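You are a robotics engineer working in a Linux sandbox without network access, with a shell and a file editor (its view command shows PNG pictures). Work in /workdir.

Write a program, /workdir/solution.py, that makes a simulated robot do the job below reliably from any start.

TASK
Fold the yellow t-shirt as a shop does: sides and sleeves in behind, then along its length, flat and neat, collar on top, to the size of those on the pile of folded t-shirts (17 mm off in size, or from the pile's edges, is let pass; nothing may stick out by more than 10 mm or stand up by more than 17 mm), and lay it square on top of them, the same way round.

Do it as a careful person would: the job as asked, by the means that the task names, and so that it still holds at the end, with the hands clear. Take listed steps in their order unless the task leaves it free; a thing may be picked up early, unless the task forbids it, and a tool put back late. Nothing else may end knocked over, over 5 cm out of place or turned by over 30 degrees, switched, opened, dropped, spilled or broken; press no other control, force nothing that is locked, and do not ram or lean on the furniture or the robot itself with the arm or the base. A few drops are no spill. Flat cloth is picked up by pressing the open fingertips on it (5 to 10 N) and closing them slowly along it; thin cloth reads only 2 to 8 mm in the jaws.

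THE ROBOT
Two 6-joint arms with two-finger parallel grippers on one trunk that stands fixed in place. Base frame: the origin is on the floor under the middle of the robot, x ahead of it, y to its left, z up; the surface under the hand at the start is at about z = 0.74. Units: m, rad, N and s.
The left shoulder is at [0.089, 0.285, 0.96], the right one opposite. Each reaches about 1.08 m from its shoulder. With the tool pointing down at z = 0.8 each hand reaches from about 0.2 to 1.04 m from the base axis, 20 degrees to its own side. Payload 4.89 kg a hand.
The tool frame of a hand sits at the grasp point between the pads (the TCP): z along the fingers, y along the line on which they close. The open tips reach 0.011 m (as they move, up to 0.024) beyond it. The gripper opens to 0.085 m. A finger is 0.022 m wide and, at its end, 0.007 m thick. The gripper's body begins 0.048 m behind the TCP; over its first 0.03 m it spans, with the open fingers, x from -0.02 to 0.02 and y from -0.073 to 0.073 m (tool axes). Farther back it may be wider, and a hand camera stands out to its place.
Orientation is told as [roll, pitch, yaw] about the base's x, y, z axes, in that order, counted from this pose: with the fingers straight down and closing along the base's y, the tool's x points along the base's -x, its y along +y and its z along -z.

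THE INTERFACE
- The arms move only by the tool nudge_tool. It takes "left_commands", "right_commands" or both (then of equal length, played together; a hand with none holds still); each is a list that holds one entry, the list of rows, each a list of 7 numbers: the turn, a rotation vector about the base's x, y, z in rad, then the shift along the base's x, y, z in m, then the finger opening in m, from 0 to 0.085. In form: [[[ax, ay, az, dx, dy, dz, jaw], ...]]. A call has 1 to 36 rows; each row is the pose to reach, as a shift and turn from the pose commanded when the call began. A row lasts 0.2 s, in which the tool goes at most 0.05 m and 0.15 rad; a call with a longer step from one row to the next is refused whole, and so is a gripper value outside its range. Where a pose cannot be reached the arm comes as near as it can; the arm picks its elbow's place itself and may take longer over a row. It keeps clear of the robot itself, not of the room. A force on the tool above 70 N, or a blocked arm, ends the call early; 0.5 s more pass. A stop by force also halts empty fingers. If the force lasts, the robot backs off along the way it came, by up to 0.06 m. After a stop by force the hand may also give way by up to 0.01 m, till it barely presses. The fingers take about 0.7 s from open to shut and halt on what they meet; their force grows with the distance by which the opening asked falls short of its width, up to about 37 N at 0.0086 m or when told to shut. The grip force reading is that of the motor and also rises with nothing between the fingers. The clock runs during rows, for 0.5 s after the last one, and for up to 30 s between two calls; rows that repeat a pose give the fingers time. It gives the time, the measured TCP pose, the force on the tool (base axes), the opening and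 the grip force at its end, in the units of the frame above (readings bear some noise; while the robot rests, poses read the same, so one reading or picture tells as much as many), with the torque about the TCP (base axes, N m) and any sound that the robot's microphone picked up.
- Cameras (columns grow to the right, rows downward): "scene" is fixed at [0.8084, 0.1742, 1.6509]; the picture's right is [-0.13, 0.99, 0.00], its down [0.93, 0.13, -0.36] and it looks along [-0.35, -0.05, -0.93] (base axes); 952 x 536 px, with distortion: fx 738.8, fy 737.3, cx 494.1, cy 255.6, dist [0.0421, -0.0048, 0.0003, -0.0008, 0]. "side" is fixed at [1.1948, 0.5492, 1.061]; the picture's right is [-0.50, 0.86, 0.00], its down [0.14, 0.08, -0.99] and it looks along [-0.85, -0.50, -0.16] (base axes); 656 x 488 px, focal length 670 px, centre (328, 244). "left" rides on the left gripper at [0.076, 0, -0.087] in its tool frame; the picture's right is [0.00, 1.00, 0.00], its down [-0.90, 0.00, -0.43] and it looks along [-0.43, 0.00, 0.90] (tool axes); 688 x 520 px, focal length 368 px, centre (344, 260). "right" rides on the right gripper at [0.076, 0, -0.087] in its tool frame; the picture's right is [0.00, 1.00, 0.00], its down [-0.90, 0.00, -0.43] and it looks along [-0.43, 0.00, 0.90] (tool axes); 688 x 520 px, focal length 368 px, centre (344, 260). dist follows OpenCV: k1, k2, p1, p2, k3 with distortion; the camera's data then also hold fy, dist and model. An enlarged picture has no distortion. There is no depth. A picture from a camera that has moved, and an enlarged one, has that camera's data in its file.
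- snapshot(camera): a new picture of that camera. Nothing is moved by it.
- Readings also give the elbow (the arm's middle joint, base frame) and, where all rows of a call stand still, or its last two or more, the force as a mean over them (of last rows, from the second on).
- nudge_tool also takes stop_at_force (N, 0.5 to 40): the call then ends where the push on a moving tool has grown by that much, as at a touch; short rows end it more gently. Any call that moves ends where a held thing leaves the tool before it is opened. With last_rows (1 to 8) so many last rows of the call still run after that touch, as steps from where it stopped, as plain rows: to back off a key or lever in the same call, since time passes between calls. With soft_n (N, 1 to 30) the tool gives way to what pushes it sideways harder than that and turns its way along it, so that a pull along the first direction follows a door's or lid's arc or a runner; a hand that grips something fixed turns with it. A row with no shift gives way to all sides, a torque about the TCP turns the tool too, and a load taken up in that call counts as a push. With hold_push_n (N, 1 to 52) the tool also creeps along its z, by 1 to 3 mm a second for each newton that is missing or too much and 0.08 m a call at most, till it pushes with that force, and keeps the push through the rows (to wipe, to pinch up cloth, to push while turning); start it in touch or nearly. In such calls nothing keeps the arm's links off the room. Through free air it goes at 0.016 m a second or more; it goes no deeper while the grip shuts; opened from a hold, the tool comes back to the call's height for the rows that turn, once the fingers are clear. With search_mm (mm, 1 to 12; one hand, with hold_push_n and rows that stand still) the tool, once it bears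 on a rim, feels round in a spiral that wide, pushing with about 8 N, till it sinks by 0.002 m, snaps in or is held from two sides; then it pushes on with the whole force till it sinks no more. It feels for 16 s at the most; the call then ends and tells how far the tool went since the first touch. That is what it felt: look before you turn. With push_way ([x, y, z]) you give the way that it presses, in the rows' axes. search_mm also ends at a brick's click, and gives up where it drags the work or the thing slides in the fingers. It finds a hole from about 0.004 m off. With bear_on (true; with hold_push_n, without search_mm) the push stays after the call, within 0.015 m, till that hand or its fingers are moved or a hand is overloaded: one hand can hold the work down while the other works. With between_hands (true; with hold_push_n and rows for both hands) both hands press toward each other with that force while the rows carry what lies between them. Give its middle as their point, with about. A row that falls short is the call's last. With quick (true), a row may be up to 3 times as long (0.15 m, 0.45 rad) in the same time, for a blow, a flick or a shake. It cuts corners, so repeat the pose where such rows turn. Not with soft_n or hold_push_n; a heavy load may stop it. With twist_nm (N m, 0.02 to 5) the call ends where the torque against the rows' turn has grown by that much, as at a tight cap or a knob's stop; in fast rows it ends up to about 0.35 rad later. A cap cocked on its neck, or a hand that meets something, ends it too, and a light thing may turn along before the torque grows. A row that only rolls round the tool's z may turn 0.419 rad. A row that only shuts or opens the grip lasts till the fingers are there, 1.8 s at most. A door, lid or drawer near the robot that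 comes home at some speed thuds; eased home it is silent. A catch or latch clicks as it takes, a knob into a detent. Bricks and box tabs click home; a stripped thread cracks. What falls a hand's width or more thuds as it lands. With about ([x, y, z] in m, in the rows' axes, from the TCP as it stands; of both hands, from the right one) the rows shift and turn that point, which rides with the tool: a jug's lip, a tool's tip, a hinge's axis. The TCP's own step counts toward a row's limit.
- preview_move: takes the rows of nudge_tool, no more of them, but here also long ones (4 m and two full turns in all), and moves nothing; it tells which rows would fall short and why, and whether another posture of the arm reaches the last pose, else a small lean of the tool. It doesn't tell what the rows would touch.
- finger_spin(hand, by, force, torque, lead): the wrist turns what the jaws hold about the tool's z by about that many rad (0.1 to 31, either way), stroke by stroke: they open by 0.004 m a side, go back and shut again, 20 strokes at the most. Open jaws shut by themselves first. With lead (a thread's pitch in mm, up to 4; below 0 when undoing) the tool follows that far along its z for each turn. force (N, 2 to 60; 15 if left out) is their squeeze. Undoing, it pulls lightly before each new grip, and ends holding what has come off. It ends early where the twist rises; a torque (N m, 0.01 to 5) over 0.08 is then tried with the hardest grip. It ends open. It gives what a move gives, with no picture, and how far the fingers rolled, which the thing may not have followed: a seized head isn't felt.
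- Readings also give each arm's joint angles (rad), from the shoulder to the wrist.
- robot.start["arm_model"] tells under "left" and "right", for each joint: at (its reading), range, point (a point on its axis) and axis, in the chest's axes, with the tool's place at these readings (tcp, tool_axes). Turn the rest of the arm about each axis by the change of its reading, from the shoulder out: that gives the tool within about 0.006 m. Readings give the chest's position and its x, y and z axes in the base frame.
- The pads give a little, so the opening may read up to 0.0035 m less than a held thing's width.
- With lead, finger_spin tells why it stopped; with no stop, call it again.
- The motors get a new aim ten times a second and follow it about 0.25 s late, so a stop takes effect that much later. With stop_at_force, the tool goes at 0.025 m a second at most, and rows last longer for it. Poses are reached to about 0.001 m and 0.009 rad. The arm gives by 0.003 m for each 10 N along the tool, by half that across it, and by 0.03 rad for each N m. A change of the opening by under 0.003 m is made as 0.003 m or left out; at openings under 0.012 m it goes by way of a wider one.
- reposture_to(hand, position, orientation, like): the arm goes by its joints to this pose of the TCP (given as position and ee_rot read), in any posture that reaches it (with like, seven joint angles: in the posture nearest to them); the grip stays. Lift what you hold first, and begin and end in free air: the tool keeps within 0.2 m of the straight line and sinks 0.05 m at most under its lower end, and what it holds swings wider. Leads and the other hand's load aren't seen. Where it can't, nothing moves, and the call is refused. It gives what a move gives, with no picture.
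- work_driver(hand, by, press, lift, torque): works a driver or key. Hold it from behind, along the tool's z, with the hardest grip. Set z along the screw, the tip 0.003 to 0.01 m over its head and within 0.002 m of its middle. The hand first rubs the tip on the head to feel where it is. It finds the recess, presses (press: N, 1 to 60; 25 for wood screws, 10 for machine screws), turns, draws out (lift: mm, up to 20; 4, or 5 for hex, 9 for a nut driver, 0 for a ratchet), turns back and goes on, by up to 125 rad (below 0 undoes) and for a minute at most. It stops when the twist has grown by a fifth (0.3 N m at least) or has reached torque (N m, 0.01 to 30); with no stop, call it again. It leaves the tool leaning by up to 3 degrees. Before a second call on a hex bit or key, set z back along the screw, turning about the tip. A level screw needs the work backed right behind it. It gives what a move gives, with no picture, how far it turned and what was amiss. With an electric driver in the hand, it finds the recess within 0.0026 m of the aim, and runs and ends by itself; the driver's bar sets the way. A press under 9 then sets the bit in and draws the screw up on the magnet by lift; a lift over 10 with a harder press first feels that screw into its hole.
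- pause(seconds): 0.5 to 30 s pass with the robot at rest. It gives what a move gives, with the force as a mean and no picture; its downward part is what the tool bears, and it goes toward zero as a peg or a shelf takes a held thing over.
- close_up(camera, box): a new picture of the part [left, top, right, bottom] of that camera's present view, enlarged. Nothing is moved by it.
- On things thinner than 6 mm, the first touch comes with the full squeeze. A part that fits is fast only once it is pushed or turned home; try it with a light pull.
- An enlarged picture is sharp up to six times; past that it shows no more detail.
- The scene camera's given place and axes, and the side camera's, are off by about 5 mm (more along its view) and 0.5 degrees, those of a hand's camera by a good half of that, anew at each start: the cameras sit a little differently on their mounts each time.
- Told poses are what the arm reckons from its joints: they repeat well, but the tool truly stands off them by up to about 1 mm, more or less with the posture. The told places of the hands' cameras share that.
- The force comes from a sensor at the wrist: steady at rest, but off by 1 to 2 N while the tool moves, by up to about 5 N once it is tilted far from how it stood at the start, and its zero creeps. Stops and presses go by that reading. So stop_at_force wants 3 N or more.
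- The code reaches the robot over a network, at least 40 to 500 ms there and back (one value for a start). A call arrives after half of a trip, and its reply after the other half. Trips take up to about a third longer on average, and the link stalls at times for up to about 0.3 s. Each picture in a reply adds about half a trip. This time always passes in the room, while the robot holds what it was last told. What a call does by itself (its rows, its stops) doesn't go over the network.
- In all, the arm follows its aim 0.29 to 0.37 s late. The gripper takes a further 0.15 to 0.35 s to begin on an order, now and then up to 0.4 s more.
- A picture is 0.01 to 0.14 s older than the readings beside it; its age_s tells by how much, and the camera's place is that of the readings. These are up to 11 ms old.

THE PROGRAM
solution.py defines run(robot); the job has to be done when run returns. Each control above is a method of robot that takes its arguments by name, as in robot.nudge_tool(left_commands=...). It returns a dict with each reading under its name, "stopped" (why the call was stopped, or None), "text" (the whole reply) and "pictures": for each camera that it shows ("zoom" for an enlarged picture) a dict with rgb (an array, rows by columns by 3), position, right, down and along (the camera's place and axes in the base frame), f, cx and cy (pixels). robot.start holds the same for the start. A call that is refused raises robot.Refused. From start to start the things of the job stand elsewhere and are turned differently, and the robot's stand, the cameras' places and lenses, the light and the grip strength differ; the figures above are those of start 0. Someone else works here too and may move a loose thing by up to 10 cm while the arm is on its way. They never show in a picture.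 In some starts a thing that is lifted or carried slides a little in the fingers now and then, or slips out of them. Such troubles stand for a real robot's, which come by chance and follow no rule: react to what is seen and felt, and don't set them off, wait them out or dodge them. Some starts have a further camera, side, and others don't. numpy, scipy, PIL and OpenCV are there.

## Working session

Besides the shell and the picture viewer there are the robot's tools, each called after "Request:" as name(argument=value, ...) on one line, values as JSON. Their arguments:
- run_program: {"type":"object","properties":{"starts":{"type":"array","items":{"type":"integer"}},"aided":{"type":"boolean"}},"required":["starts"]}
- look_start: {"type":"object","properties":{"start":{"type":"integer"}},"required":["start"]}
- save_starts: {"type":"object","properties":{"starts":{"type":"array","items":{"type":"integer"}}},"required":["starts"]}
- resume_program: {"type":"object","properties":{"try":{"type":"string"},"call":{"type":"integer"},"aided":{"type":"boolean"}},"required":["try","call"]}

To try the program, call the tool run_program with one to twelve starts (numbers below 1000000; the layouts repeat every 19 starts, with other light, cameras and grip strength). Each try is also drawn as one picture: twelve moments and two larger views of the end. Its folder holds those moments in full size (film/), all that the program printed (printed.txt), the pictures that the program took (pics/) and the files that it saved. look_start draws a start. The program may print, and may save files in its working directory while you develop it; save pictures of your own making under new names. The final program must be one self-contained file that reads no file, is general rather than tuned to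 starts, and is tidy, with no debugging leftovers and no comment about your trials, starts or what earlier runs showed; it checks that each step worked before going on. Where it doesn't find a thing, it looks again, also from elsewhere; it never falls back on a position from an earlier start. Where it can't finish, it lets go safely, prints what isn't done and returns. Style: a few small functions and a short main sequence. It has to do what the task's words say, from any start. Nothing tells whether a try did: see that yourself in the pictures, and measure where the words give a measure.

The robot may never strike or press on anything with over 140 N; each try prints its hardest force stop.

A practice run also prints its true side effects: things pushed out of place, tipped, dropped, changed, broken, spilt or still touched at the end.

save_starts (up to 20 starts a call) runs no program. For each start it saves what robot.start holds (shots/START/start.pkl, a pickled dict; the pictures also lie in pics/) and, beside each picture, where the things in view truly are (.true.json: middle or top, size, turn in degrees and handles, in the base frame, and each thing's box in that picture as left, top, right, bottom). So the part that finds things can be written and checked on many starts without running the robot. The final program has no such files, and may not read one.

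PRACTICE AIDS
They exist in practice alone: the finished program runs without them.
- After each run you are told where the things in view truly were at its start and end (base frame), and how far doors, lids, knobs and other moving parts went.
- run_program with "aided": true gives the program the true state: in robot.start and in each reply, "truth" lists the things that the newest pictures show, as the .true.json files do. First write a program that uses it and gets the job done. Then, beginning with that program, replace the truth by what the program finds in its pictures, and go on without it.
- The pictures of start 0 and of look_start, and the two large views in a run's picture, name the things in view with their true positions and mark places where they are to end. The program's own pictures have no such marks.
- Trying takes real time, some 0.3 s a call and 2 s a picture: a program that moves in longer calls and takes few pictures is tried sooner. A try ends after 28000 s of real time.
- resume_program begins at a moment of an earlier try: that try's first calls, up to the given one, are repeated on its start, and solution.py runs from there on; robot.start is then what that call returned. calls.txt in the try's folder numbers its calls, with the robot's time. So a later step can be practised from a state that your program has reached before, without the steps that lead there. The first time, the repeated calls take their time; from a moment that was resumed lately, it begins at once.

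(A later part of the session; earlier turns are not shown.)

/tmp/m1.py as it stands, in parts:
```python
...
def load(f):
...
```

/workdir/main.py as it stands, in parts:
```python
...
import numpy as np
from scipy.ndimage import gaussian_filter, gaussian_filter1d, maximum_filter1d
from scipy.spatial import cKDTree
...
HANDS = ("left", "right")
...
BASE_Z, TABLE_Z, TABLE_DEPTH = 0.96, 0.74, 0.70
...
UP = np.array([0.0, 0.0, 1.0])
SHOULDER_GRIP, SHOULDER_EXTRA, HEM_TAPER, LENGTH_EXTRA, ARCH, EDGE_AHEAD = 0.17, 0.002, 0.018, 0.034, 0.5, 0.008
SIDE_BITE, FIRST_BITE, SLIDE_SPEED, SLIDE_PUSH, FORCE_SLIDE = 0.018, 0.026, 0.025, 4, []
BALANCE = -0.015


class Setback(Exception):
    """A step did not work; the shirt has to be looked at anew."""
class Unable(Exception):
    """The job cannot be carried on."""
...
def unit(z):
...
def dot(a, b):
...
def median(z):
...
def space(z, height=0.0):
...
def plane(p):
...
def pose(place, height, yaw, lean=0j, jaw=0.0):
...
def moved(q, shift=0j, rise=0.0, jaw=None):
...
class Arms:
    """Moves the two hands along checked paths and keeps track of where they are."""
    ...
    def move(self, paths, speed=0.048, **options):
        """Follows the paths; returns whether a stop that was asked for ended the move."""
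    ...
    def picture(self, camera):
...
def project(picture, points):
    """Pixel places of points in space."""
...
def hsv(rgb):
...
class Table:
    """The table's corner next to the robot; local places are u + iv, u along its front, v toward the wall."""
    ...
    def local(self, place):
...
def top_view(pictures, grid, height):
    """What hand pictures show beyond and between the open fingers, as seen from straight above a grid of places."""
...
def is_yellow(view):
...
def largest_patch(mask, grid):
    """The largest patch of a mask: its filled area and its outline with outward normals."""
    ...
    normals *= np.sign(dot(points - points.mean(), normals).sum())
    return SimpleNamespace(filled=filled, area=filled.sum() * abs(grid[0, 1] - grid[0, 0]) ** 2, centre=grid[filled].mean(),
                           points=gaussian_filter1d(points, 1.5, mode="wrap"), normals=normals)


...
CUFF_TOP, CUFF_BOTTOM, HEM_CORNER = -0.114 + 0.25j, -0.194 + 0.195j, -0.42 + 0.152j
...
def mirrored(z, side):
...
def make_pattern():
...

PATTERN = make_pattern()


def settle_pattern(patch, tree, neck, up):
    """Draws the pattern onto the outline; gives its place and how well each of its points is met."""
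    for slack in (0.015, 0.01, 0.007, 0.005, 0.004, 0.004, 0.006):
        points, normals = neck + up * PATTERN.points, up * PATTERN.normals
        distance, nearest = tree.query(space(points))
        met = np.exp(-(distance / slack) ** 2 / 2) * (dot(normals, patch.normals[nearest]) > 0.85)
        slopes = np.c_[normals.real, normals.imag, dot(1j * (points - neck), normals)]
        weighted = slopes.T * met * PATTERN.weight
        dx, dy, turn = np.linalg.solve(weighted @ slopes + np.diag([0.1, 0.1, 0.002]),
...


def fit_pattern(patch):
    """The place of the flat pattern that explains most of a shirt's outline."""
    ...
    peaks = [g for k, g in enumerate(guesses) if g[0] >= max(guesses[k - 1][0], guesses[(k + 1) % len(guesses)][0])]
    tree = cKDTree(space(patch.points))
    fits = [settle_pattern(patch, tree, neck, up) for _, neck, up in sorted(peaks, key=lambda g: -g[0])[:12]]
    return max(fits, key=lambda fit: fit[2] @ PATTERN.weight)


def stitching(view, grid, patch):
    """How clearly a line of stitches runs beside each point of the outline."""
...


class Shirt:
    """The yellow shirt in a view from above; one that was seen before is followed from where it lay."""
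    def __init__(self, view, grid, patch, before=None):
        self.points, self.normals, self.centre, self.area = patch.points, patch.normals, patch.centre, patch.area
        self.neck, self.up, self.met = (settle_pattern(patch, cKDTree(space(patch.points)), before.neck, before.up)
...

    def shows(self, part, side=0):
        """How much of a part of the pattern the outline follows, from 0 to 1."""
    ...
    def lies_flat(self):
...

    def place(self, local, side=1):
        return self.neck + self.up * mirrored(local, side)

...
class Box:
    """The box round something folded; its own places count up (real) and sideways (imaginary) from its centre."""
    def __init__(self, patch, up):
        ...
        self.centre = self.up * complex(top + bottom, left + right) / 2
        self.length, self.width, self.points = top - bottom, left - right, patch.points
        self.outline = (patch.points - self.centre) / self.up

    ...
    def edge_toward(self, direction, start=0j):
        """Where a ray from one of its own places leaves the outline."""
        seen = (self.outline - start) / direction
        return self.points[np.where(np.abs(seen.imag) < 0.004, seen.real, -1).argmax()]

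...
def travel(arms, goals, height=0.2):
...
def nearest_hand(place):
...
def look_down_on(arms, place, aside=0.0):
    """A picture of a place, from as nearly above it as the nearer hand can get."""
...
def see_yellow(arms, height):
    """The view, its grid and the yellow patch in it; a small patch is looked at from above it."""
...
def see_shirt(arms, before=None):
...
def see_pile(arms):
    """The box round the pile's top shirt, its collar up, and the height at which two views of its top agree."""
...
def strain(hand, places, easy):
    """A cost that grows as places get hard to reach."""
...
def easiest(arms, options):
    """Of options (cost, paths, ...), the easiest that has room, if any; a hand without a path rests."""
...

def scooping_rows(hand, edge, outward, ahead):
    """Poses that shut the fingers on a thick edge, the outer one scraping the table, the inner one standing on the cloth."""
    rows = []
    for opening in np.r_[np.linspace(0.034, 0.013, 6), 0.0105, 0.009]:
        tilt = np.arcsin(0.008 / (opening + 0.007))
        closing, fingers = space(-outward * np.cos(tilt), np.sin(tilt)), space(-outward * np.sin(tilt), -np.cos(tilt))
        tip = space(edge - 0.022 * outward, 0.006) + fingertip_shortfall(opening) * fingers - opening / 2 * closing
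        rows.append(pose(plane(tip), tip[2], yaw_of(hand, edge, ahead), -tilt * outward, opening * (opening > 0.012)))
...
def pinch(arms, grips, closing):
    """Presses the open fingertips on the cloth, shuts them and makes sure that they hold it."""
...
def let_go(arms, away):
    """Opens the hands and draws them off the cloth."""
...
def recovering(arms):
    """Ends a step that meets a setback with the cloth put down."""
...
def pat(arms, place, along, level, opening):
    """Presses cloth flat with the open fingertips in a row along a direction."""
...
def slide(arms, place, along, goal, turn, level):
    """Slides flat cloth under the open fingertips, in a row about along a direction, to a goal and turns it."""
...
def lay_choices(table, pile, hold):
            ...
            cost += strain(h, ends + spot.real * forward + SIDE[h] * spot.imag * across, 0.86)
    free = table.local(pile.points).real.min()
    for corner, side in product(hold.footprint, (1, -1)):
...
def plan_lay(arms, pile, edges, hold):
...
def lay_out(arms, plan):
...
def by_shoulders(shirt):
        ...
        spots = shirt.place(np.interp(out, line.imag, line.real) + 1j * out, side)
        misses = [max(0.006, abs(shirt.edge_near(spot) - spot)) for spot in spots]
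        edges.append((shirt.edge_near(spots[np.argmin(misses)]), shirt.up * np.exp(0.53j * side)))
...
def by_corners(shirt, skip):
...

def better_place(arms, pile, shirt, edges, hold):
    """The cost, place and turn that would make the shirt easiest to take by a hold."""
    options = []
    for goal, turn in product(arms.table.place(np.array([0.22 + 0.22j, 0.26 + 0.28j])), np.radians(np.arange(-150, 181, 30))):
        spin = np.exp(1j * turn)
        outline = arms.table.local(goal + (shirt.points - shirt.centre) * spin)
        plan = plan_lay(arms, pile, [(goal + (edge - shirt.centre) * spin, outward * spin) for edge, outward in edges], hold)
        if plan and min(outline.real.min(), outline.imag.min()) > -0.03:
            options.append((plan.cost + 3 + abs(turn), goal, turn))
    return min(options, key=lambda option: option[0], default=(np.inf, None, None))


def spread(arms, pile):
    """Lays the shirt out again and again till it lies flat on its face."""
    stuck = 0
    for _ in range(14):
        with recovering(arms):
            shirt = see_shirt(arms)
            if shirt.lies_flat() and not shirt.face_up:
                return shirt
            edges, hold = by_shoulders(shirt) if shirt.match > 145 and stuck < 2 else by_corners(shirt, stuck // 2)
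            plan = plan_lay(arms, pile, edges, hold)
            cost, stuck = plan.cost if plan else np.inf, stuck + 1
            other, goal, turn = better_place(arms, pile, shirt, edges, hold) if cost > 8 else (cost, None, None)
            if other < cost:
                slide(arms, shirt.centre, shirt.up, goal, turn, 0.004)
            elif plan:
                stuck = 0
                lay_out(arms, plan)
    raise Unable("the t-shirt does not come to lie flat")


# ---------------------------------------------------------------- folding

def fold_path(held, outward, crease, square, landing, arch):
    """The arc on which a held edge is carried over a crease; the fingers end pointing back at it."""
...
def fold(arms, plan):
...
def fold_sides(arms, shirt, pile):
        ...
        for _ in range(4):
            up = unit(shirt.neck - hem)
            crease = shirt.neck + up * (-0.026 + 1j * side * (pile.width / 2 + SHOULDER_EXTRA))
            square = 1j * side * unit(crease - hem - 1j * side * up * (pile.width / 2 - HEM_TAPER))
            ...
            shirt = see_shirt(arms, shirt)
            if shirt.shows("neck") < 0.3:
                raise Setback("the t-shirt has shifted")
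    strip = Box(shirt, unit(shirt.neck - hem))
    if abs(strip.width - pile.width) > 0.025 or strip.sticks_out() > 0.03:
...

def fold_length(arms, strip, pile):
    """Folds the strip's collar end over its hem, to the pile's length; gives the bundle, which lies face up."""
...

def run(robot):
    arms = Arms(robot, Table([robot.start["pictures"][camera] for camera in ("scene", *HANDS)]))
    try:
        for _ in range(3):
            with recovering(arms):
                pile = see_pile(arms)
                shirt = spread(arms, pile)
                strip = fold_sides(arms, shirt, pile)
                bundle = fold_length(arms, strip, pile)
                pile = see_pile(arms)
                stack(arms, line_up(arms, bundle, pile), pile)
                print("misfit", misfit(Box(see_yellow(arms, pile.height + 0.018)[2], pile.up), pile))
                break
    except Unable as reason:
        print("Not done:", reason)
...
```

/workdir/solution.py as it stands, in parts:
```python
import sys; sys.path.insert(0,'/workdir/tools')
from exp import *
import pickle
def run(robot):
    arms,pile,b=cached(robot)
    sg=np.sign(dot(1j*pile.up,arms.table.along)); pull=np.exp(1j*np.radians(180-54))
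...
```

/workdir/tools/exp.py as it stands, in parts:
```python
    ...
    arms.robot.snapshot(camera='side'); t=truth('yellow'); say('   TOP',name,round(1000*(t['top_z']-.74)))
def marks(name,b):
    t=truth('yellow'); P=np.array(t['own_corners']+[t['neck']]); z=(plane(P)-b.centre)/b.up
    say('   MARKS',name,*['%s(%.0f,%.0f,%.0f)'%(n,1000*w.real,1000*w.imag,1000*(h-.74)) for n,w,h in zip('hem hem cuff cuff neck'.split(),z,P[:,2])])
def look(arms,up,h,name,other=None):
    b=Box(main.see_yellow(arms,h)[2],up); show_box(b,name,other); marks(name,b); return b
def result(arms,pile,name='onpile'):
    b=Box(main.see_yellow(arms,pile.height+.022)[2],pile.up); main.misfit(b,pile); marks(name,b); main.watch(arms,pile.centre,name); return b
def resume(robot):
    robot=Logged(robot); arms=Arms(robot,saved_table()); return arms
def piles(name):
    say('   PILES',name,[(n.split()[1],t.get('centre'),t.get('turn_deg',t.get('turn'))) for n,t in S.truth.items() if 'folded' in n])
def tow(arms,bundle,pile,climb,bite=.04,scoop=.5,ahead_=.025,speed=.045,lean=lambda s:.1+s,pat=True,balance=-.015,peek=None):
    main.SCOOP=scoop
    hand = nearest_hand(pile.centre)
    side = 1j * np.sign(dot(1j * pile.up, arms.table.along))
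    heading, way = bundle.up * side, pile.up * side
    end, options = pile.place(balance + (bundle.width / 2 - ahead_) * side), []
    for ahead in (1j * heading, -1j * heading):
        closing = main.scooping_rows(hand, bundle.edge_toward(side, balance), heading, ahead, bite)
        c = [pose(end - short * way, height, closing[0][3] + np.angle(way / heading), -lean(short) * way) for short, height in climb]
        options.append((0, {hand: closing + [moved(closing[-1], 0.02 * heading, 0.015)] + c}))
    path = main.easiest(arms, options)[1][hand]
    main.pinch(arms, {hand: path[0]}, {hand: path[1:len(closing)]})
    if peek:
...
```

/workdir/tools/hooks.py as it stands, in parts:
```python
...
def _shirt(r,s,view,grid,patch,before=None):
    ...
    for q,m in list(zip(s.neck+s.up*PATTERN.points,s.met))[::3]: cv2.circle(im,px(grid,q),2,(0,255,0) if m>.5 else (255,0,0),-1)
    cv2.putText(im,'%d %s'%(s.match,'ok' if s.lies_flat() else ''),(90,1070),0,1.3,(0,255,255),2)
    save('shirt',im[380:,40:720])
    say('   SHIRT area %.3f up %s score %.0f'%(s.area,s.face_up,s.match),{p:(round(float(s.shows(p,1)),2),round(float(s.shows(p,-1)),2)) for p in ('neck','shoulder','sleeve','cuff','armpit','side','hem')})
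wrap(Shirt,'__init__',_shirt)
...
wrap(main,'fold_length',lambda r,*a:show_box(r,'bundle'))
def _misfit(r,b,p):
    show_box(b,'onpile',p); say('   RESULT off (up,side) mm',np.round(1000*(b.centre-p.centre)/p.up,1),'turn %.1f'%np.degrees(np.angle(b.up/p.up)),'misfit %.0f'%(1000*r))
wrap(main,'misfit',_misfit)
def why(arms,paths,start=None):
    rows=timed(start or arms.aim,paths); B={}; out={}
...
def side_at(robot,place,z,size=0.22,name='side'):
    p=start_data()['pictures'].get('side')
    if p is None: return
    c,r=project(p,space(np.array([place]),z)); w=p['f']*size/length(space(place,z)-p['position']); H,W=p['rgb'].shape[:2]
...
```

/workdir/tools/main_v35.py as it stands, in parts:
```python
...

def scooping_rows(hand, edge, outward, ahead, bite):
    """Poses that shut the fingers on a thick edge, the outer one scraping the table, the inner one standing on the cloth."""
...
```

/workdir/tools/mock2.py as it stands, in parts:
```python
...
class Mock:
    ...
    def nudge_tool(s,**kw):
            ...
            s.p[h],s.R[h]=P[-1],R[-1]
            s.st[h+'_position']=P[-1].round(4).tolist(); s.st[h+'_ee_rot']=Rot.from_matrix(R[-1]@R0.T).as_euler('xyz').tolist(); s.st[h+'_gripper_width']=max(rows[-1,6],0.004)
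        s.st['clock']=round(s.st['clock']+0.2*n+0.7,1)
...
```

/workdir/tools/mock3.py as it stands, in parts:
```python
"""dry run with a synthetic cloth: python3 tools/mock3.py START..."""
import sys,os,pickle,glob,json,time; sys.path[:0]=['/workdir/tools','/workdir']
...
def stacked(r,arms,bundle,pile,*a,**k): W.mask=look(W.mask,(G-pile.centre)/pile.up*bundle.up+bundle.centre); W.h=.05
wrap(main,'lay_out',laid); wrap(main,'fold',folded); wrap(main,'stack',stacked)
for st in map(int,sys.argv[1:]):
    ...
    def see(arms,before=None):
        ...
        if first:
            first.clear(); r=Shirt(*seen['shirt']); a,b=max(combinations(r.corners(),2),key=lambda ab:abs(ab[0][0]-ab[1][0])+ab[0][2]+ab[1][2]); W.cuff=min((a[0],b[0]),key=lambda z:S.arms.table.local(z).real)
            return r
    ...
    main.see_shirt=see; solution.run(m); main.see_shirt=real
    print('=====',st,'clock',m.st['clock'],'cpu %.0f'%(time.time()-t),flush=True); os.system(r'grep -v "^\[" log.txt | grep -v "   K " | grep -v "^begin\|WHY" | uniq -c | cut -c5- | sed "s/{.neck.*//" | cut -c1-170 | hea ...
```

View /workdir/viz/a.jpg

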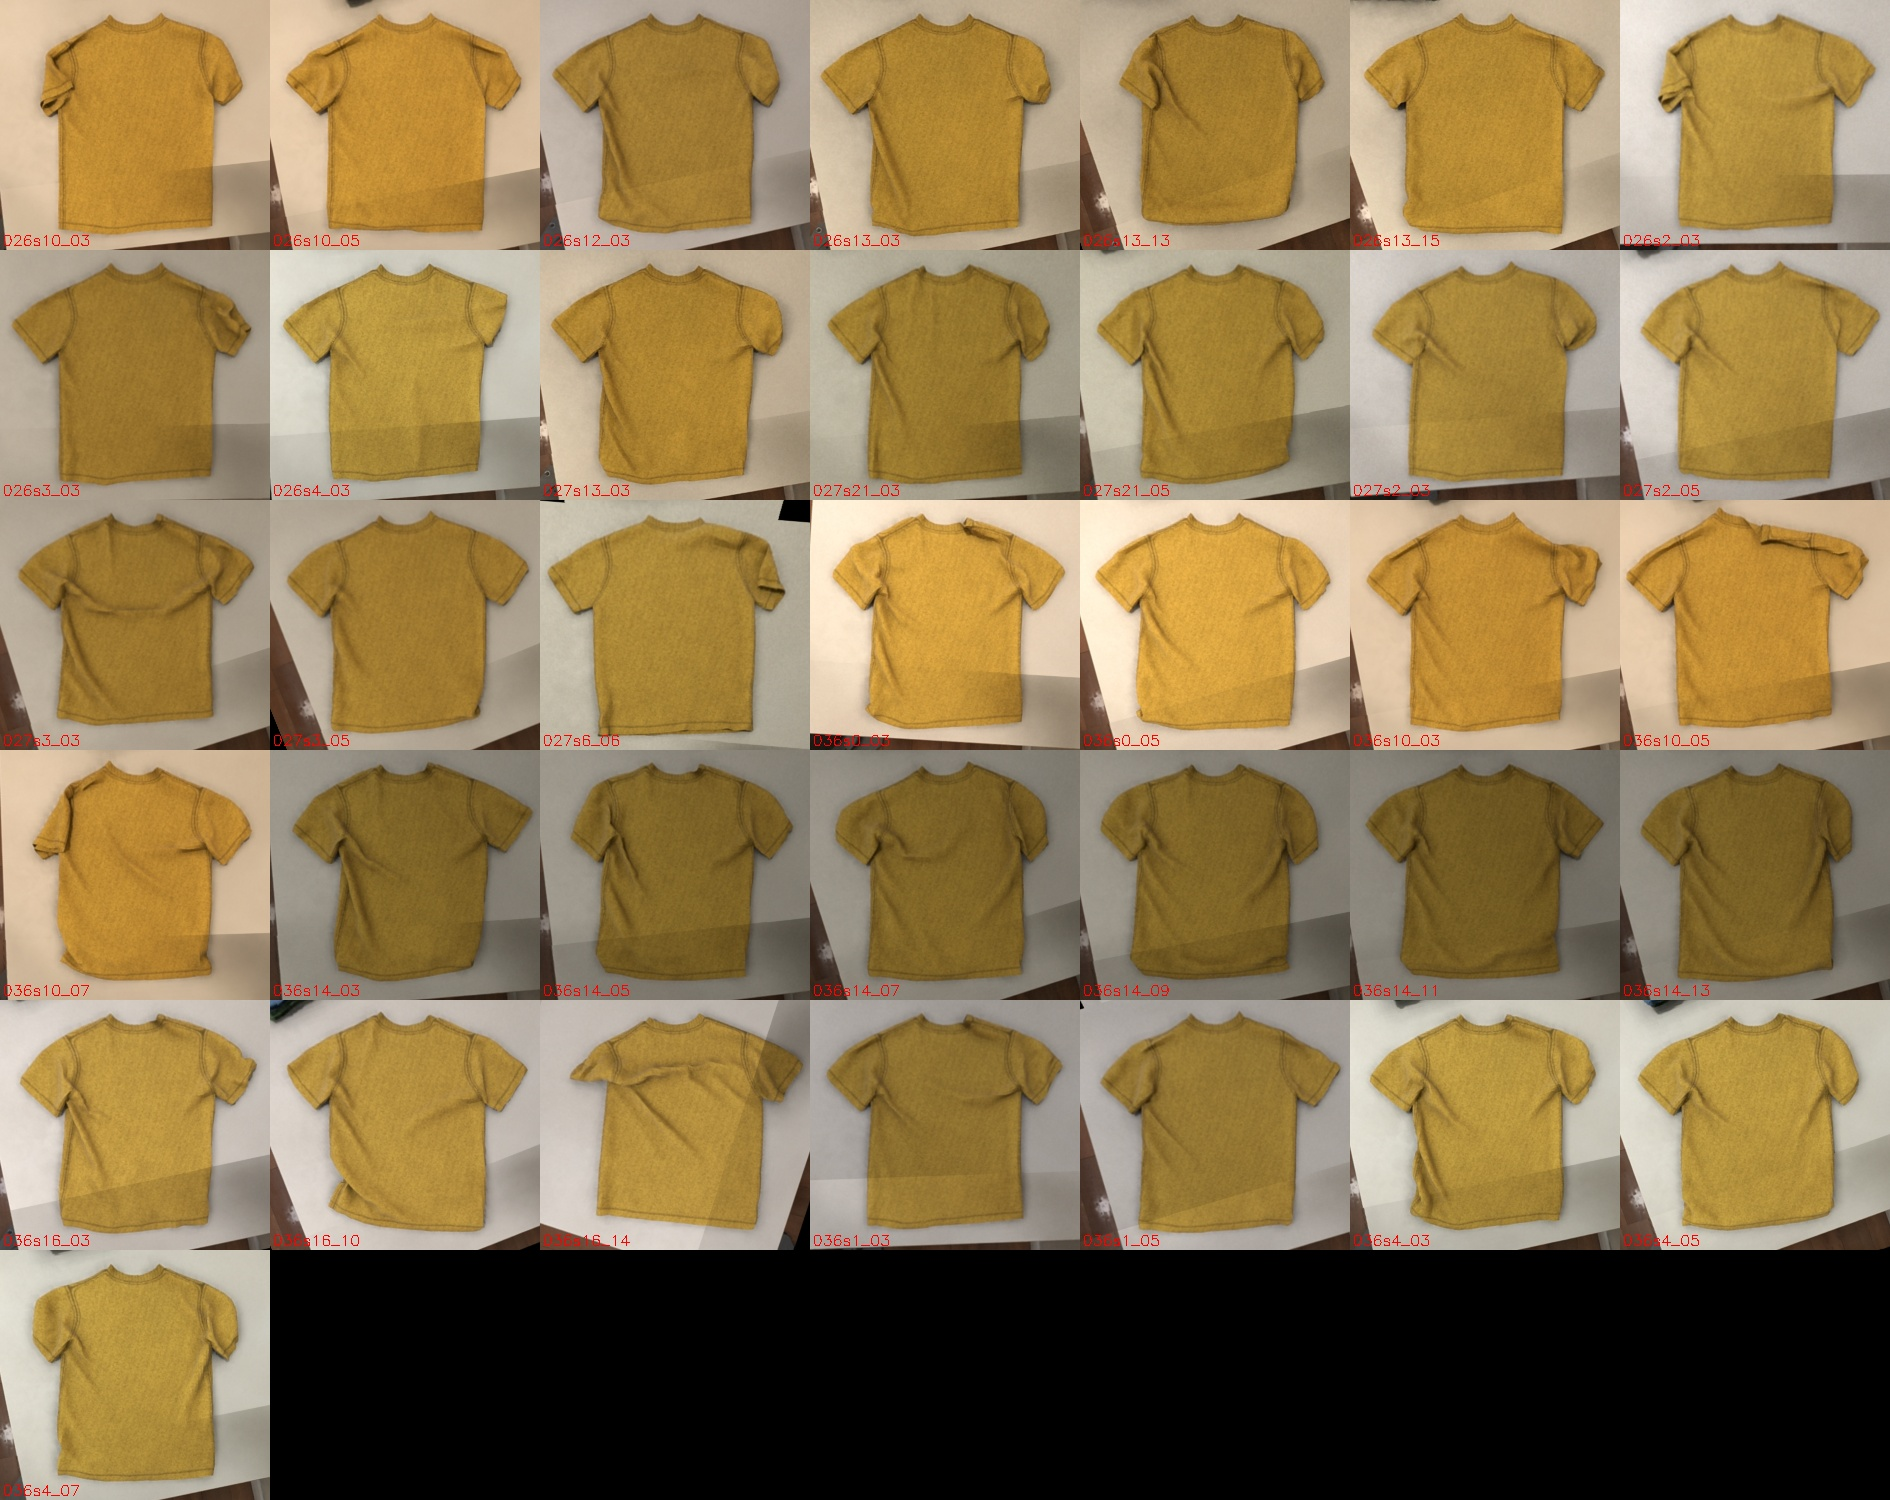

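```bash
cd /workdir && cat tools/relief.py && python3 - <<'E'
s=open('main.py').read()
def rep(a,b,n=1):
    global s
    assert s.count(a)==n,(a,s.count(a)); s=s.replace(a,b)
def between(a,b,new):
    global s
    i=s.index(a); j=s.index(b,i); s=s[:i]+new+s[j:]
rep("""SHOULDER_GRIP, SHOULDER_EXTRA, HEM_TAPER, LENGTH_EXTRA, ARCH, EDGE_AHEAD = 0.17, 0.002, 0.018, 0.034, 0.5, 0.008
SIDE_BITE, FIRST_BITE, SLIDE_SPEED, SLIDE_PUSH, FORCE_SLIDE = 0.018, 0.026, 0.025, 4, []
BALANCE = -0.015
""","""SHOULDER_GRIP, SHOULDER_EXTRA, HEM_TAPER, LENGTH_EXTRA, ARCH, EDGE_AHEAD = 0.175, 0.001, 0.018, 0.043, 0.5, 0.008
SIDE_BITE, FIRST_BITE, SLIDE_SPEED, SLIDE_PUSH = 0.018, 0.026, 0.025, 4
BALANCE = -0.015
""")
rep("""    return SimpleNamespace(filled=filled, area=filled.sum() * abs(grid[0, 1] - grid[0, 0]) ** 2, centre=grid[filled].mean(),
                           points=gaussian_filter1d(points, 1.5, mode="wrap"), normals=normals)
""","""    points = gaussian_filter1d(points, 1.5, mode="wrap")
    return SimpleNamespace(filled=filled, area=filled.sum() * abs(grid[0, 1] - grid[0, 0]) ** 2, centre=grid[filled].mean(),
                           points=points, normals=normals, tree=cKDTree(space(points)))


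def shows_print(view, patch):
    hue, saturation, value = hsv(view)
    printed = patch.filled & (saturation > 70) & (value > 40) & ((hue < 7) | (hue > 85))
    return printed.sum() / patch.filled.sum() * patch.area > 2e-4


def relief(pictures, grid, heights):
    \"\"\"For each place of a grid, the height at which two pictures show the same grain there.\"\"\"
    def grain(picture, height):
        light = cv2.remap(picture["rgb"].sum(2).astype(np.float32), *project(picture, space(grid, TABLE_Z + height)), cv2.INTER_LINEAR)
        fine = gaussian_filter(light, 0.8) - gaussian_filter(light, 3)
        return fine / np.sqrt(gaussian_filter(fine ** 2, 3.5) + 0.3)

    agreement = [gaussian_filter(grain(pictures[0], height) * grain(pictures[1], height), 5) for height in heights]
    return median_filter(heights[np.argmax(agreement, 0)], 9)
""")
rep("gaussian_filter1d, maximum_filter1d","gaussian_filter1d, maximum_filter1d, median_filter")
rep("""PATTERN = make_pattern()


def settle_pattern(patch, tree, neck, up):""","""PATTERN = make_pattern()
COLLAR = (np.abs(PATTERN.points.imag) < 0.1) & (PATTERN.part != "hem")


def settle_pattern(patch, neck, up, weight=PATTERN.weight):""")
rep("distance, nearest = tree.query","distance, nearest = patch.tree.query")
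rep("weighted = slopes.T * met * PATTERN.weight","weighted = slopes.T * met * weight")
rep("""    tree = cKDTree(space(patch.points))
    fits = [settle_pattern(patch, tree, neck, up)""","""    fits = [settle_pattern(patch, neck, up)""")
rep("""def stitching(view""",'''def fit_collar(patch, neck, up):
    """The collar near a given place: where it is, its direction, and how well the outline follows it on its worse side."""
    neck, up, met = settle_pattern(patch, neck, up, PATTERN.weight * COLLAR)
    return SimpleNamespace(place=neck, up=up, match=min(met[COLLAR & (PATTERN.side == side)].mean() for side in (1, -1)))


def stitching(view''')
between("        self.points, self.normals, self.centre, self.area = patch","    def place(self, local, side=1):",'''        self.patch, self.points, self.normals, self.centre = patch, patch.points, patch.normals, patch.centre
        self.neck, self.up, self.met = settle_pattern(patch, before.neck, before.up) if before else fit_pattern(patch)
        self.match, self.collar = self.met @ PATTERN.weight, fit_collar(patch, self.neck, self.up)
        self.hem_corners = {side: self.points[dot(self.points, self.up * (-1 + 0.8j * side)).argmax()] for side in (1, -1)}
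        self.stitched, self.face_up = stitching(view, grid, patch), shows_print(view, patch)

    def unevenness(self):
        """How far the shirt is from lying flat and straight; up to 1 it is fit to be folded."""
        spine, hem = self.collar.place - sum(self.hem_corners.values()) / 2, self.hem_corners[1] - self.hem_corners[-1]
        outline = (self.points - self.collar.place) / unit(spine)
        waists = [np.ptp(np.r_[0, outline.imag[np.abs(outline.real + down) < 0.004]]) for down in (0.25, 0.33)]
        return max((1 - self.collar.match) / 0.3, (0.14 - self.patch.area) / 0.01, (0.3 - abs(hem)) / 0.045,
                   abs(abs(spine) - 0.418) / 0.02, np.abs(np.subtract(waists, 0.303)).max() / 0.016,
                   np.abs(np.angle([self.collar.up / spine, hem / (1j * spine)])).max() / 0.12)

''')
# shoulders
rep("misses = [max(0.006, abs(","misses = [max(0.011, abs(")
between("def better_place(","# ---------------------------------------------------------------- folding",'''def better_place(arms, pile, shirt, edges, hold):
    """The cost, place and turn that would make the shirt easiest to take by a hold."""
    options = []
    for goal, turn in product(arms.table.place(np.array([0.22 + 0.22j, 0.26 + 0.28j])), np.radians(np.arange(-150, 181, 30))):
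        spin = np.exp(1j * turn)
        outline = arms.table.local(goal + (shirt.points - shirt.centre) * spin)
        plan = plan_lay(arms, pile, [(goal + (edge - shirt.centre) * spin, outward * spin) for edge, outward in edges], hold)
        if plan and min(outline.real.min(), outline.imag.min()) > -0.03:
            options.append((plan.cost + 10 + 3 * abs(turn), goal, turn))
    return min(options, key=lambda option: option[0], default=(np.inf, None, None))


def spread(arms, pile):
    """Lays the shirt out again and again till it lies flat on its face."""
    stuck, allowed = 0, 1.0
    for _ in range(16):
        with recovering(arms):
            shirt = see_shirt(arms)
            if not shirt.face_up and shirt.unevenness() < 2:
                if shirt.unevenness() < allowed:
                    return shirt
                allowed += 0.2
            edges, hold = by_shoulders(shirt) if shirt.match > 145 and stuck < 2 else by_corners(shirt, stuck // 2)
            plan = plan_lay(arms, pile, edges, hold)
            cost, stuck = plan.cost if plan else np.inf, stuck + 1
            other, goal, turn = better_place(arms, pile, shirt, edges, hold) if cost > 15 else (cost, None, None)
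            if other < cost:
                slide(arms, shirt.centre, shirt.up, goal, turn, 0.004)
            elif plan:
                lay_out(arms, plan)
                stuck = 0
    raise Unable("the t-shirt does not come to lie flat")


''')
rep("""            up = unit(shirt.neck - hem)
            crease = shirt.neck + up *""","""            up = unit(shirt.collar.place - hem)
            crease = shirt.collar.place + up *""")
rep("""            if shirt.shows("neck") < 0.3:""","""            if shirt.met[PATTERN.part == "neck"].mean() < 0.3:""")
rep("strip = Box(shirt, unit(shirt.neck - hem))","strip = Box(shirt.patch, unit(shirt.collar.place - hem))")
rep("self.length, self.width, self.points = top - bottom, left - right, patch.points","self.length, self.width, self.patch = top - bottom, left - right, patch")
rep("        return self.points[np.where(np.abs(seen.imag)","        return self.patch.points[np.where(np.abs(seen.imag)")
rep("table.local(pile.points)","table.local(pile.patch.points)")
between("def fold_length(","@@END@@" if False else "def run(robot):",'''def move_strip(arms, strip, pile, shoulders, crease):
    """Slides the strip to the nearest place where both hands can fold it; gives the way its collar then points."""
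    table, spots = arms.table, []
    for u, v, turn in product((0.2, 0.26, 0.32), np.arange(0.12, 0.34, 0.035), np.radians(np.arange(-180, 180, 15))):
        centre, up = table.place(complex(u, v)), strip.up * np.exp(1j * turn)
        outline = table.local(centre + up * strip.outline)
        if min(outline.real.min(), outline.imag.min(), table.local(pile.patch.points).real.min() - 0.04 - outline.real.max()) > -0.01:
            reach = sum(strain(h, centre + up * np.array([0.2, -0.25]), 0.85).max() for h in HANDS)
            spots.append((abs(centre - strip.centre) + 0.15 * abs(turn) + 0.1 * reach + 0.3 * up.imag ** 4, centre, up))
    for _, centre, up in sorted(spots, key=lambda spot: spot[0])[:40]:
        if all(plan_length_fold(arms, centre + 0.015 * off * up, up * np.exp(0.1 * off), shoulders, crease) for off in (1j, -1j)):
            slide(arms, strip.place(0.0), strip.up, centre, np.angle(up / strip.up), 0.004)
            return up
    raise Setback("there is no place where both hands reach the t-shirt")


def fold_length(arms, strip, pile):
    """Folds the strip's collar end over its hem, to the pile's length; gives the bundle, which lies face up."""
    for _ in range(5):
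        collar = fit_collar(strip.patch, strip.place(strip.length / 2), strip.up)
        shoulders = [(strip.edge_toward(1, 0.074j * side) - strip.centre) / strip.up for side in (1, -1)]
        crease = dot(collar.place - strip.centre, strip.up) - pile.length - LENGTH_EXTRA
        plan, up = plan_length_fold(arms, strip.centre, strip.up, shoulders, crease), strip.up
        with recovering(arms):
            if plan:
                fold(arms, plan)
            else:
                up = move_strip(arms, strip, pile, shoulders, crease)
        patch = see_yellow(arms, 0.018 if plan else 0.005)[2]
        strip, bundle = Box(patch, up), Box(patch, -up)
        if bundle.length < 0.37:
            return bundle
    raise Setback("the collar end does not fold over")


# ---------------------------------------------------------------- onto the pile

# The held edge's way up onto the pile: how far it has still to go, and its height over the pile.
CLIMB = [(0.26, 0.036), (0.21, 0.076), (0.15, 0.094), (0.06, 0.094), (0.026, 0.071), (0.008, 0.046), (0.0, 0.024)]


def plan_tow(table, pile):
    """The slanting way on which the bundle, held at its far side near the fold, trails onto the pile without turning.

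    It tells, in the pile's own axes, the far side, the direction of pull, the held spot and where the bundle starts.
    """
    side = 1j * np.sign(dot(1j * pile.up, table.along))
    for slant in np.arange(0.63, 0.3, -0.05):
        pull = side * np.cos(slant) - np.sin(slant)
        start = -0.26 / np.cos(slant) * pull
        if table.local(pile.place(start)).imag < 0.47:
            break
    return SimpleNamespace(side=side, pull=pull, spot=BALANCE - 0.08 * np.tan(slant), start=start)


def line_up(arms, bundle, pile):
    """Slides the bundle to where the tow begins, the same way round as the pile."""
    goal = pile.place(plan_tow(arms.table, pile).start)
    for _ in range(3):
        turn = np.angle(pile.up / bundle.up)
        if abs(goal - bundle.centre) + 0.15 * abs(turn) < 0.025:
            break
        slide(arms, bundle.place(BALANCE), bundle.up, goal + BALANCE * pile.up, turn, 0.01)
        bundle = Box(see_yellow(arms, 0.018)[2], pile.up)
    return bundle


def tow(arms, bundle, pile, bite, least):
    """Tows the bundle onto the pile, if the grip comes out thick enough to hold both its halves."""
    hand, way = nearest_hand(pile.centre), plan_tow(arms.table, pile)
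    edge, outward, pull = bundle.edge_toward(way.side, way.spot), bundle.up * way.side, pile.up * way.pull
    end, options = pile.place((edge - bundle.centre) / bundle.up - EDGE_AHEAD * way.side), []
    for ahead in (1j * outward, -1j * outward):
        closing = scooping_rows(hand, edge, outward, ahead, bite)
        yaw = closing[0][3] + np.angle(pile.up / bundle.up)
        climb = [pose(end - short * abs(way.start) / 0.32 * pull, pile.height + height, yaw, -(0.1 + short) * pull) for short, height in CLIMB]
        options.append((0, {hand: closing + [moved(closing[-1], 0.02 * pull, 0.015)] + climb}))
    best = easiest(arms, options)
    if not best:
        raise Setback("the pile is out of reach from where the t-shirt lies")
    path = best[1][hand]
    pinch(arms, {hand: path[0]}, {hand: path[1:len(closing)]})
    if arms.reading[hand + "_gripper_width"] < least:
        raise Setback("the grip holds only half of the t-shirt")
    arms.move({hand: path[len(closing):]}, 0.045)
    let_go(arms, {hand: 0.02 * pull})


def see_stacked(arms, pile):
    """The box round the bundle on the pile, with its highest spot and that spot's height over the pile and over the rest."""
    pictures = [look_down_on(arms, pile.centre, aside) for aside in (-0.05, 0.05)]
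    grid = pile.place(np.add.outer(np.arange(0.24, -0.24, -0.001), 1j * np.arange(0.24, -0.24, -0.001)))
    view = top_view(pictures, grid, pile.height + 0.022)
    patch = largest_patch(is_yellow(view), grid)
    if not patch or patch.area < 0.02:
        raise Setback("the t-shirt is not on the pile")
    bundle = Box(patch, pile.up)
    inner = cv2.erode(patch.filled.astype(np.uint8), np.ones((15, 15))) > 0
    heights = relief(pictures, grid, pile.height + np.arange(0.0, 0.07, 0.0015))[inner] - pile.height
    bundle.peak, bundle.height, bundle.level = grid[inner][heights.argmax()], heights.max(), np.median(heights)
    bundle.face_up = shows_print(view, patch)
    return bundle


def flatten(arms, pile):
    """Pats down what stands up from the bundle on the pile; gives the bundle as it then lies."""
    for _ in range(PATS):
        bundle = see_stacked(arms, pile)
        if bundle.height - bundle.level < 0.011 and bundle.height < 0.036:
            return bundle
        spot = (bundle.peak - bundle.centre) / bundle.up
        place = bundle.place(complex(np.clip(spot.real, -0.075, 0.075), np.clip(spot.imag, -0.07, 0.07)))
        pat(arms, place, pile.up, pile.height + 0.006, 0.05)
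    return see_stacked(arms, pile)


def stack(arms, bundle, pile):
    """Brings the bundle onto the pile."""
    for bite, least in ((0.022, 0.0055), (0.028, 0.0055), (0.034, 0.0)):
        with recovering(arms):
            tow(arms, line_up(arms, bundle, pile), pile, bite, least)
            return
        bundle = Box(see_yellow(arms, 0.018)[2], pile.up)
        if abs(bundle.centre - pile.centre) < 0.24:
            break
    raise Setback("the t-shirt does not get onto the pile")


def misfit(bundle, pile):
    """How far the bundle's corners are from the pile's, along or across it."""
    corners = np.array([1 + 1j, 1 - 1j, -1 + 1j, -1 - 1j]) / 2
    off = np.subtract(*(box.place(corners.real * box.length + 1j * corners.imag * box.width) for box in (bundle, pile))) / pile.up
    return max(np.abs(off.real).max(), np.abs(off.imag).max())


PATS = 4


''')
between("def run(robot):","    except Unable as reason:",'''def run(robot):
    arms = Arms(robot, Table([robot.start["pictures"][camera] for camera in ("scene", *HANDS)]))
    try:
        for _ in range(ROUNDS):
            with recovering(arms):
                pile = see_pile(arms)
                shirt = spread(arms, pile)
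                strip = fold_sides(arms, shirt, pile)
                bundle = fold_length(arms, strip, pile)
                pile = see_pile(arms)
                stack(arms, bundle, pile)
                misfit(flatten(arms, pile), pile)
                break
''')
rep("PATS = 4","PATS, ROUNDS = 4, 1")
rep("def scooping_rows(hand, edge, outward, ahead):","def scooping_rows(hand, edge, outward, ahead, bite):")
rep("np.linspace(0.034, 0.013, 6)","np.linspace(bite + 0.012, 0.013, 6)")
rep("space(edge - 0.022 * outward, 0.006)","space(edge - bite * outward, 0.006)")
open('main.py','w').write(s)

h=open('tools/hooks.py').read()
h=h.replace("'ok' if s.lies_flat() else ''","'%.1f'%s.unevenness()")
i=h.index("    say('   SHIRT area"); j=h.index("\n",i)
h=h[:i]+"    say('   SHIRT area %.3f up %s score %.0f uneven %.2f collar %.2f at %s dir %.0f'%(patch.area,s.face_up,s.match,s.unevenness(),s.collar.match,np.round(S.arms.table.local(s.centre),2),np.degrees(np.angle(np.conj(s.up/S.arms.table.along)))))"+h[j:]
i=h.index("def _misfit"); j=h.index("def why(")
h=h[:i]+'''def marks(name,b):
    t=truth('yellow')
    if not t: return
    P=np.array(t['own_corners']+[t['neck']]); z=(plane(P)-b.centre)/b.up
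    say('   MARKS',name,*['%s(%.0f,%.0f,%.0f)'%(n,1000*w.real,1000*w.imag,1000*(h-.74)) for n,w,h in zip('hem hem cuff cuff neck'.split(),z,P[:,2])])
def _topview(r,pictures,grid,height): S.last=(r,grid)
wrap(main,'top_view',_topview)
def _relief(r,*a): S.relief=r
wrap(main,'relief',_relief)
def _stacked(b,arms,p):
    S.view,S.grid=S.last; show_box(b,'onpile',p)
    im=cv2.applyColorMap(np.clip((S.relief-p.height)/.06*255,0,255).astype(np.uint8),cv2.COLORMAP_JET)*b.patch.filled[...,None]; cv2.circle(im,px(S.grid,b.peak),6,(255,255,255),2)
    cv2.putText(im,'peak %.0f level %.0f'%(1000*b.height,1000*b.level),(85,390),0,.7,(255,255,255),2); save('relief',im[80:400,80:400,::-1])
    say('   RESULT off',np.round(1000*(b.centre-p.centre)/p.up,1),'turn %.1f'%np.degrees(np.angle(b.up/p.up)),'misfit %.0f'%(1000*misfit(b,p)),'peak %.0f at %s level %.0f'%(1000*b.height,np.round(1000*(b.peak-b.centre)/b.up),1000*b.level)); marks('onpile',b)
wrap(main,'see_stacked',_stacked)
def _lined(b,*a): show_box(b,'lined'); marks('lined',b)
wrap(main,'line_up',_lined)
def _tow(r,arms,b,p,*a): side_at(arms.robot,p.centre,0.79,0.17,'landed')
wrap(main,'tow',_tow)
def _mis(r,b,p):
    if sys._getframe(2).f_code.co_name!='_stacked': side_at(S.arms.robot,p.centre,0.79,0.17,'end')
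wrap(main,'misfit',_mis)
'''+h[j:]
h=h.replace("    p=start_data()['pictures'].get('side')\n    if p is None: return","    p=robot.start['pictures'].get('side')\n    if p is None: return")
open('tools/hooks.py','w').write(h)

m=open('tools/mock3.py').read()
m=m.replace("wrap(main,'stack',stacked)","wrap(main,'tow',stacked)").replace("r=Shirt(*seen['shirt']);","seen['shirt'][2].tree=cKDTree(space(seen['shirt'][2].points)); r=Shirt(*seen['shirt']);").replace("max(rows[-1,6],0.004)","max(rows[-1,6],0.0065)")
open('tools/mock3.py','w').write(m)
m=open('tools/mock2.py').read(); open('tools/mock2.py','w').write(m.replace("max(rows[-1,6],0.004)","max(rows[-1,6],0.0065)"))
open('solution.py','w').write('''import sys; sys.path.insert(0,'/workdir/tools')
from hooks import *
def run(robot):
    main.run(Logged(robot))
''')
E
sed -i 's/head -40/head -60/' tools/mock3.py; (timeout 560 python3 tools/mock3.py 6 > /tmp/m6.txt 2>&1 &) ; timeout 560 python3 tools/mock3.py 8 2>&1 | grep -v "NO OPTION\|MARKS"; cat /tmp/m6.txt | grep -v "NO OPTION\|MARKS"
```

```text
"""relief.py 'runglob' 'boxname,..' -> viz/a.jpg : stereo relief of each logged BOX"""
import sys,glob,re; sys.path.insert(0,'/workdir/tools')
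from hooks import *
from geo import loadpic
def groups(d):
    files=[f for f in sorted(glob.glob(d+'/pics/*.png')) if re.search('(left|right).png',f) and '/000_' not in f]
    k=0; out=[]
    for l in open(d+'/log.txt'):
        if re.search(r"snapshot \{'camera': '(left|right)",l): k+=1
        m=re.match(r'   BOX (\S+) .*top (\S+) local (\S+)',l)
        if m: out.append((m[1],float(m[2]),complex(m[3]),files[:k]))
    return out
def relief(pics,grid,low,high):
    hs=np.arange(low,high,0.001); score=[]
    for h in hs:
        V=[]
        for p in pics:
            g=cv2.remap(p['rgb'].astype(np.float32).sum(2),*project(p,space(grid,TABLE_Z+h)),cv2.INTER_LINEAR)
            g=cv2.GaussianBlur(g,(0,0),0.9)-cv2.GaussianBlur(g,(0,0),3); V.append(g/np.sqrt(cv2.GaussianBlur(g*g,(0,0),4)+0.3))
        score.append(cv2.GaussianBlur(sum(a*b for a,b in combinations(V,2)),(0,0),4))
    score=np.array(score); return hs[score.argmax(0)],score.max(0)
if __name__=='__main__':
  rows=[]
  for d in sorted(glob.glob('runs/'+sys.argv[1])):
    t=saved_table(int(d.split('start')[1])); row=[]
    for name,top,loc,files in groups(d):
        if name not in sys.argv[2].split(','): continue
        n=2 if name=='strip' else 3
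        pics=[loadpic(f) for f in files[-n:]]; base=.042 if name=='onpile' else 0
        R=.24 if name=='strip' else .16
        grid=t.place(loc+np.add.outer(np.arange(R,-R,-.001),1j*np.arange(-R,R,.001)))
        H,S_=relief(pics,grid,base-.005,base+.06); view=top_view(pics,grid,base+.02); m=is_yellow(view)
        im=cv2.applyColorMap(np.clip((H-base)/.05*255,0,255).astype(np.uint8),cv2.COLORMAP_JET); im[~m]=0
        me=cv2.erode(m.astype(np.uint8),np.ones((15,15)))>0
        cv2.putText(im,'%s %s top %.0f'%(d[5:].replace('_start','s'),name,1000*(top-.74-base)),(2,14),0,.5,(255,255,255),1)
        cv2.putText(im,'med %.0f p90 %.0f'%tuple(1000*(np.percentile(H[me],[50,90])-base)),(2,im.shape[0]-6),0,.5,(255,255,255),1)
        row+= [cv2.resize(x,(280,280),interpolation=cv2.INTER_AREA) for x in (view[...,::-1],im)]
    if row: rows.append(np.hstack(row))
  W=max(r.shape[1] for r in rows); cv2.imwrite('viz/a.jpg',np.vstack([np.pad(r,((0,0),(0,W-r.shape[1]),(0,0))) for r in rows]),[1,88])
===== 8 clock 246.5 cpu 56
  1    PILE (0.98-0.524j) local (0.694+0.274j) yaw 166.8 size 0.221 0.181 h 0.034
  1    SHIRT area 0.035 up False score 98 uneven 18.94 collar 0.53 at (0.37+0.26j) dir 44
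  1    SHIRT area 0.035 up False score 98 uneven 18.94 collar 0.55 at (0.37+0.26j) dir 45
  1    PLAN cost 3.17 end (0.42+0.245j) forward 10 grips {'left': ((0.351+0.158j), [-0.38, 0.46, -0.24]), 'right': ((0.326+0.384j), [-0.33, 0.0, 0.05])}
  1    PINCH {'left': ((0.351+0.158j), 'lean 0.52'), 'right': ((0.326+0.384j), 'lean 0.05')}
  1    SHIRT area 0.111 up True score 334 uneven 7.11 collar 1.00 at (0.31+0.23j) dir 153
  1    SLIDE (0.31+0.23j) (0.26+0.28j) 2.62
  1    SHIRT area 0.111 up True score 331 uneven 7.14 collar 1.00 at (0.26+0.28j) dir 3
  1    PLAN cost 21.88 end (0.075+0.215j) forward 175 grips {'left': ((0.37+0.098j), [-1.09, 0.08, -0.27]), 'right': ((0.353+0.439j), [-2.15, -0.04, 0.03])}
  1    PINCH {'left': ((0.37+0.098j), 'lean 0.28'), 'right': ((0.353+0.439j), 'lean 0.05')}
  1    SHIRT area 0.141 up False score 405 uneven 0.66 collar 0.96 at (0.2+0.2j) dir 175
  1    PINCH {'right': ((0.164+0.425j), 'lean 0.05')}
  1    SHIRT area 0.115 up False score 300 uneven 3.87 collar 0.96 at (0.21+0.17j) dir 175
  1    PINCH {'right': ((0.401+0.335j), 'lean 0.05')}
  1    SHIRT area 0.106 up False score 270 uneven 4.14 collar 0.89 at (0.2+0.16j) dir 175
  1    PINCH {'right': ((0.127-0.007j), 'lean 0.05'), 'left': ((0.374+0.04j), 'lean 0.10')}
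  1    SHIRT area 0.071 up False score 142 uneven 8.74 collar 0.89 at (0.2+0.2j) dir 175
  1    BOX strip 0.420 x 0.172 extent [-0.211 -0.095  0.096] top 0.813 local (0.2+0.204j)
  1    SLIDE (0.2+0.2j) (0.26+0.12j) -0.0
  1    PINCH {'right': ((0.085+0.207j), 'lean 0.25'), 'left': ((0.072+0.066j), 'lean 0.25')}
  1    BOX bundle 0.255 x 0.174 extent [-0.128 -0.092  0.092] top 0.813 local (0.444+0.104j)
  1    PILE (0.98-0.524j) local (0.694+0.274j) yaw 166.8 size 0.221 0.181 h 0.034
  1    SLIDE (0.43+0.11j) (0.4+0.38j) -1.89
  1    BOX lined 0.254 x 0.174 extent [-0.127 -0.092  0.092] top 0.813 local (0.397+0.399j)
  1    PINCH {'right': ((0.49+0.349j), 'lean 0.20')}
  1    BOX onpile 0.260 x 0.176 extent [-0.131 -0.094  0.093] top 0.813 local (0.691+0.274j)
  1    RESULT off (0.7-2.2j) turn -0.1 misfit 21 peak 69 at (88+53j) level 21
  1    BOX onpile 0.260 x 0.176 extent [-0.131 -0.094  0.093] top 0.813 local (0.691+0.274j)
  1    RESULT off (0.7-2.2j) turn -0.1 misfit 21 peak 69 at (88+53j) level 21
  1    BOX onpile 0.260 x 0.176 extent [-0.131 -0.094  0.093] top 0.813 local (0.691+0.274j)
  1    RESULT off (0.7-2.2j) turn -0.1 misfit 21 peak 69 at (88+53j) level 21
  1    BOX onpile 0.260 x 0.176 extent [-0.131 -0.094  0.093] top 0.813 local (0.691+0.274j)
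  1    RESULT off (0.7-2.2j) turn -0.1 misfit 21 peak 69 at (88+53j) level 21
  1    BOX onpile 0.260 x 0.176 extent [-0.131 -0.094  0.093] top 0.813 local (0.691+0.274j)
  1    RESULT off (0.7-2.2j) turn -0.1 misfit 21 peak 69 at (88+53j) level 21
```

```bash
cd /workdir; cat /tmp/m6.txt | grep -v "NO OPTION\|MARKS\|RESULT\|onpile"; cat > /tmp/dbg8.py <<'E'
import sys,pickle,time; sys.path[:0]=['/workdir/tools','/workdir']
from hooks import *
from mock2 import Mock
for st in (8,5,18,9):
    table=saved_table(st); pile=pickle.load(open(f'/workdir/runs/025_start{st}/seen.pkl','rb'))['pile']; pile.patch=SimpleNamespace(points=pile.points)
    arms=Arms(Mock(st,[]),table); main.travel(arms,{})
    for d in (153,120,180,30,0,-30):
        up=table.along*np.exp(-1j*np.radians(d)); neck=table.place(.29+.23j)+.19*up
        edges=[(neck+up*mirrored(-.065+.175j,s),up*np.exp(.53j*s)) for s in (1,-1)]; out=[]
        for ng in ([.05+.07j,-.33+.07j],[]):
            hold=dict(half=.18,drop=.35,bite=.028,splay=.53,footprint=[z+.085 for z in (.05j,CUFF_TOP,HEM_CORNER)],next_grips=ng)
            p=plan_lay(arms,pile,edges,hold)
            out.append(p and '%.1f end %s fwd %.0f'%(p.cost,np.round(table.local(p.end),2),np.degrees(np.angle(np.conj(p.forward/table.along)))))
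        print(st,d,out,flush=True)
E
cd /tmp/runs/999_start0 && python3 /tmp/dbg8.py
```

```text
8 153 [None, '2.7 end (0.45+0.26j) fwd 0']
8 120 [None, None]
8 180 [None, '1.5 end (0.4+0.27j) fwd 5']
8 30 [None, None]
8 0 ['24.0 end (0.06+0.23j) fwd 175', None]
8 -30 [None, None]
5 153 [None, None]
5 120 [None, None]
5 180 [None, '2.2 end (0.45+0.26j) fwd 5']
5 30 ['10.0 end (0.16+0.23j) fwd 170', '5.7 end (0.14+0.24j) fwd 170']
5 0 ['4.6 end (0.12+0.27j) fwd 175', '4.6 end (0.12+0.27j) fwd -180']
5 -30 ['7.8 end (0.15+0.26j) fwd 175', None]
18 153 [None, '4.6 end (0.42+0.24j) fwd 5']
18 120 [None, None]
18 180 [None, '1.5 end (0.4+0.27j) fwd 5']
18 30 [None, None]
18 0 [None, None]
18 -30 ['21.3 end (0.08+0.21j) fwd 175', None]
9 153 [None, None]
9 120 [None, None]
9 180 [None, '2.7 end (0.45+0.27j) fwd 10']
9 30 [None, None]
9 0 ['14.3 end (0.1+0.21j) fwd 175', None]
9 -30 ['19.1 end (0.14+0.2j) fwd 170', None]
```

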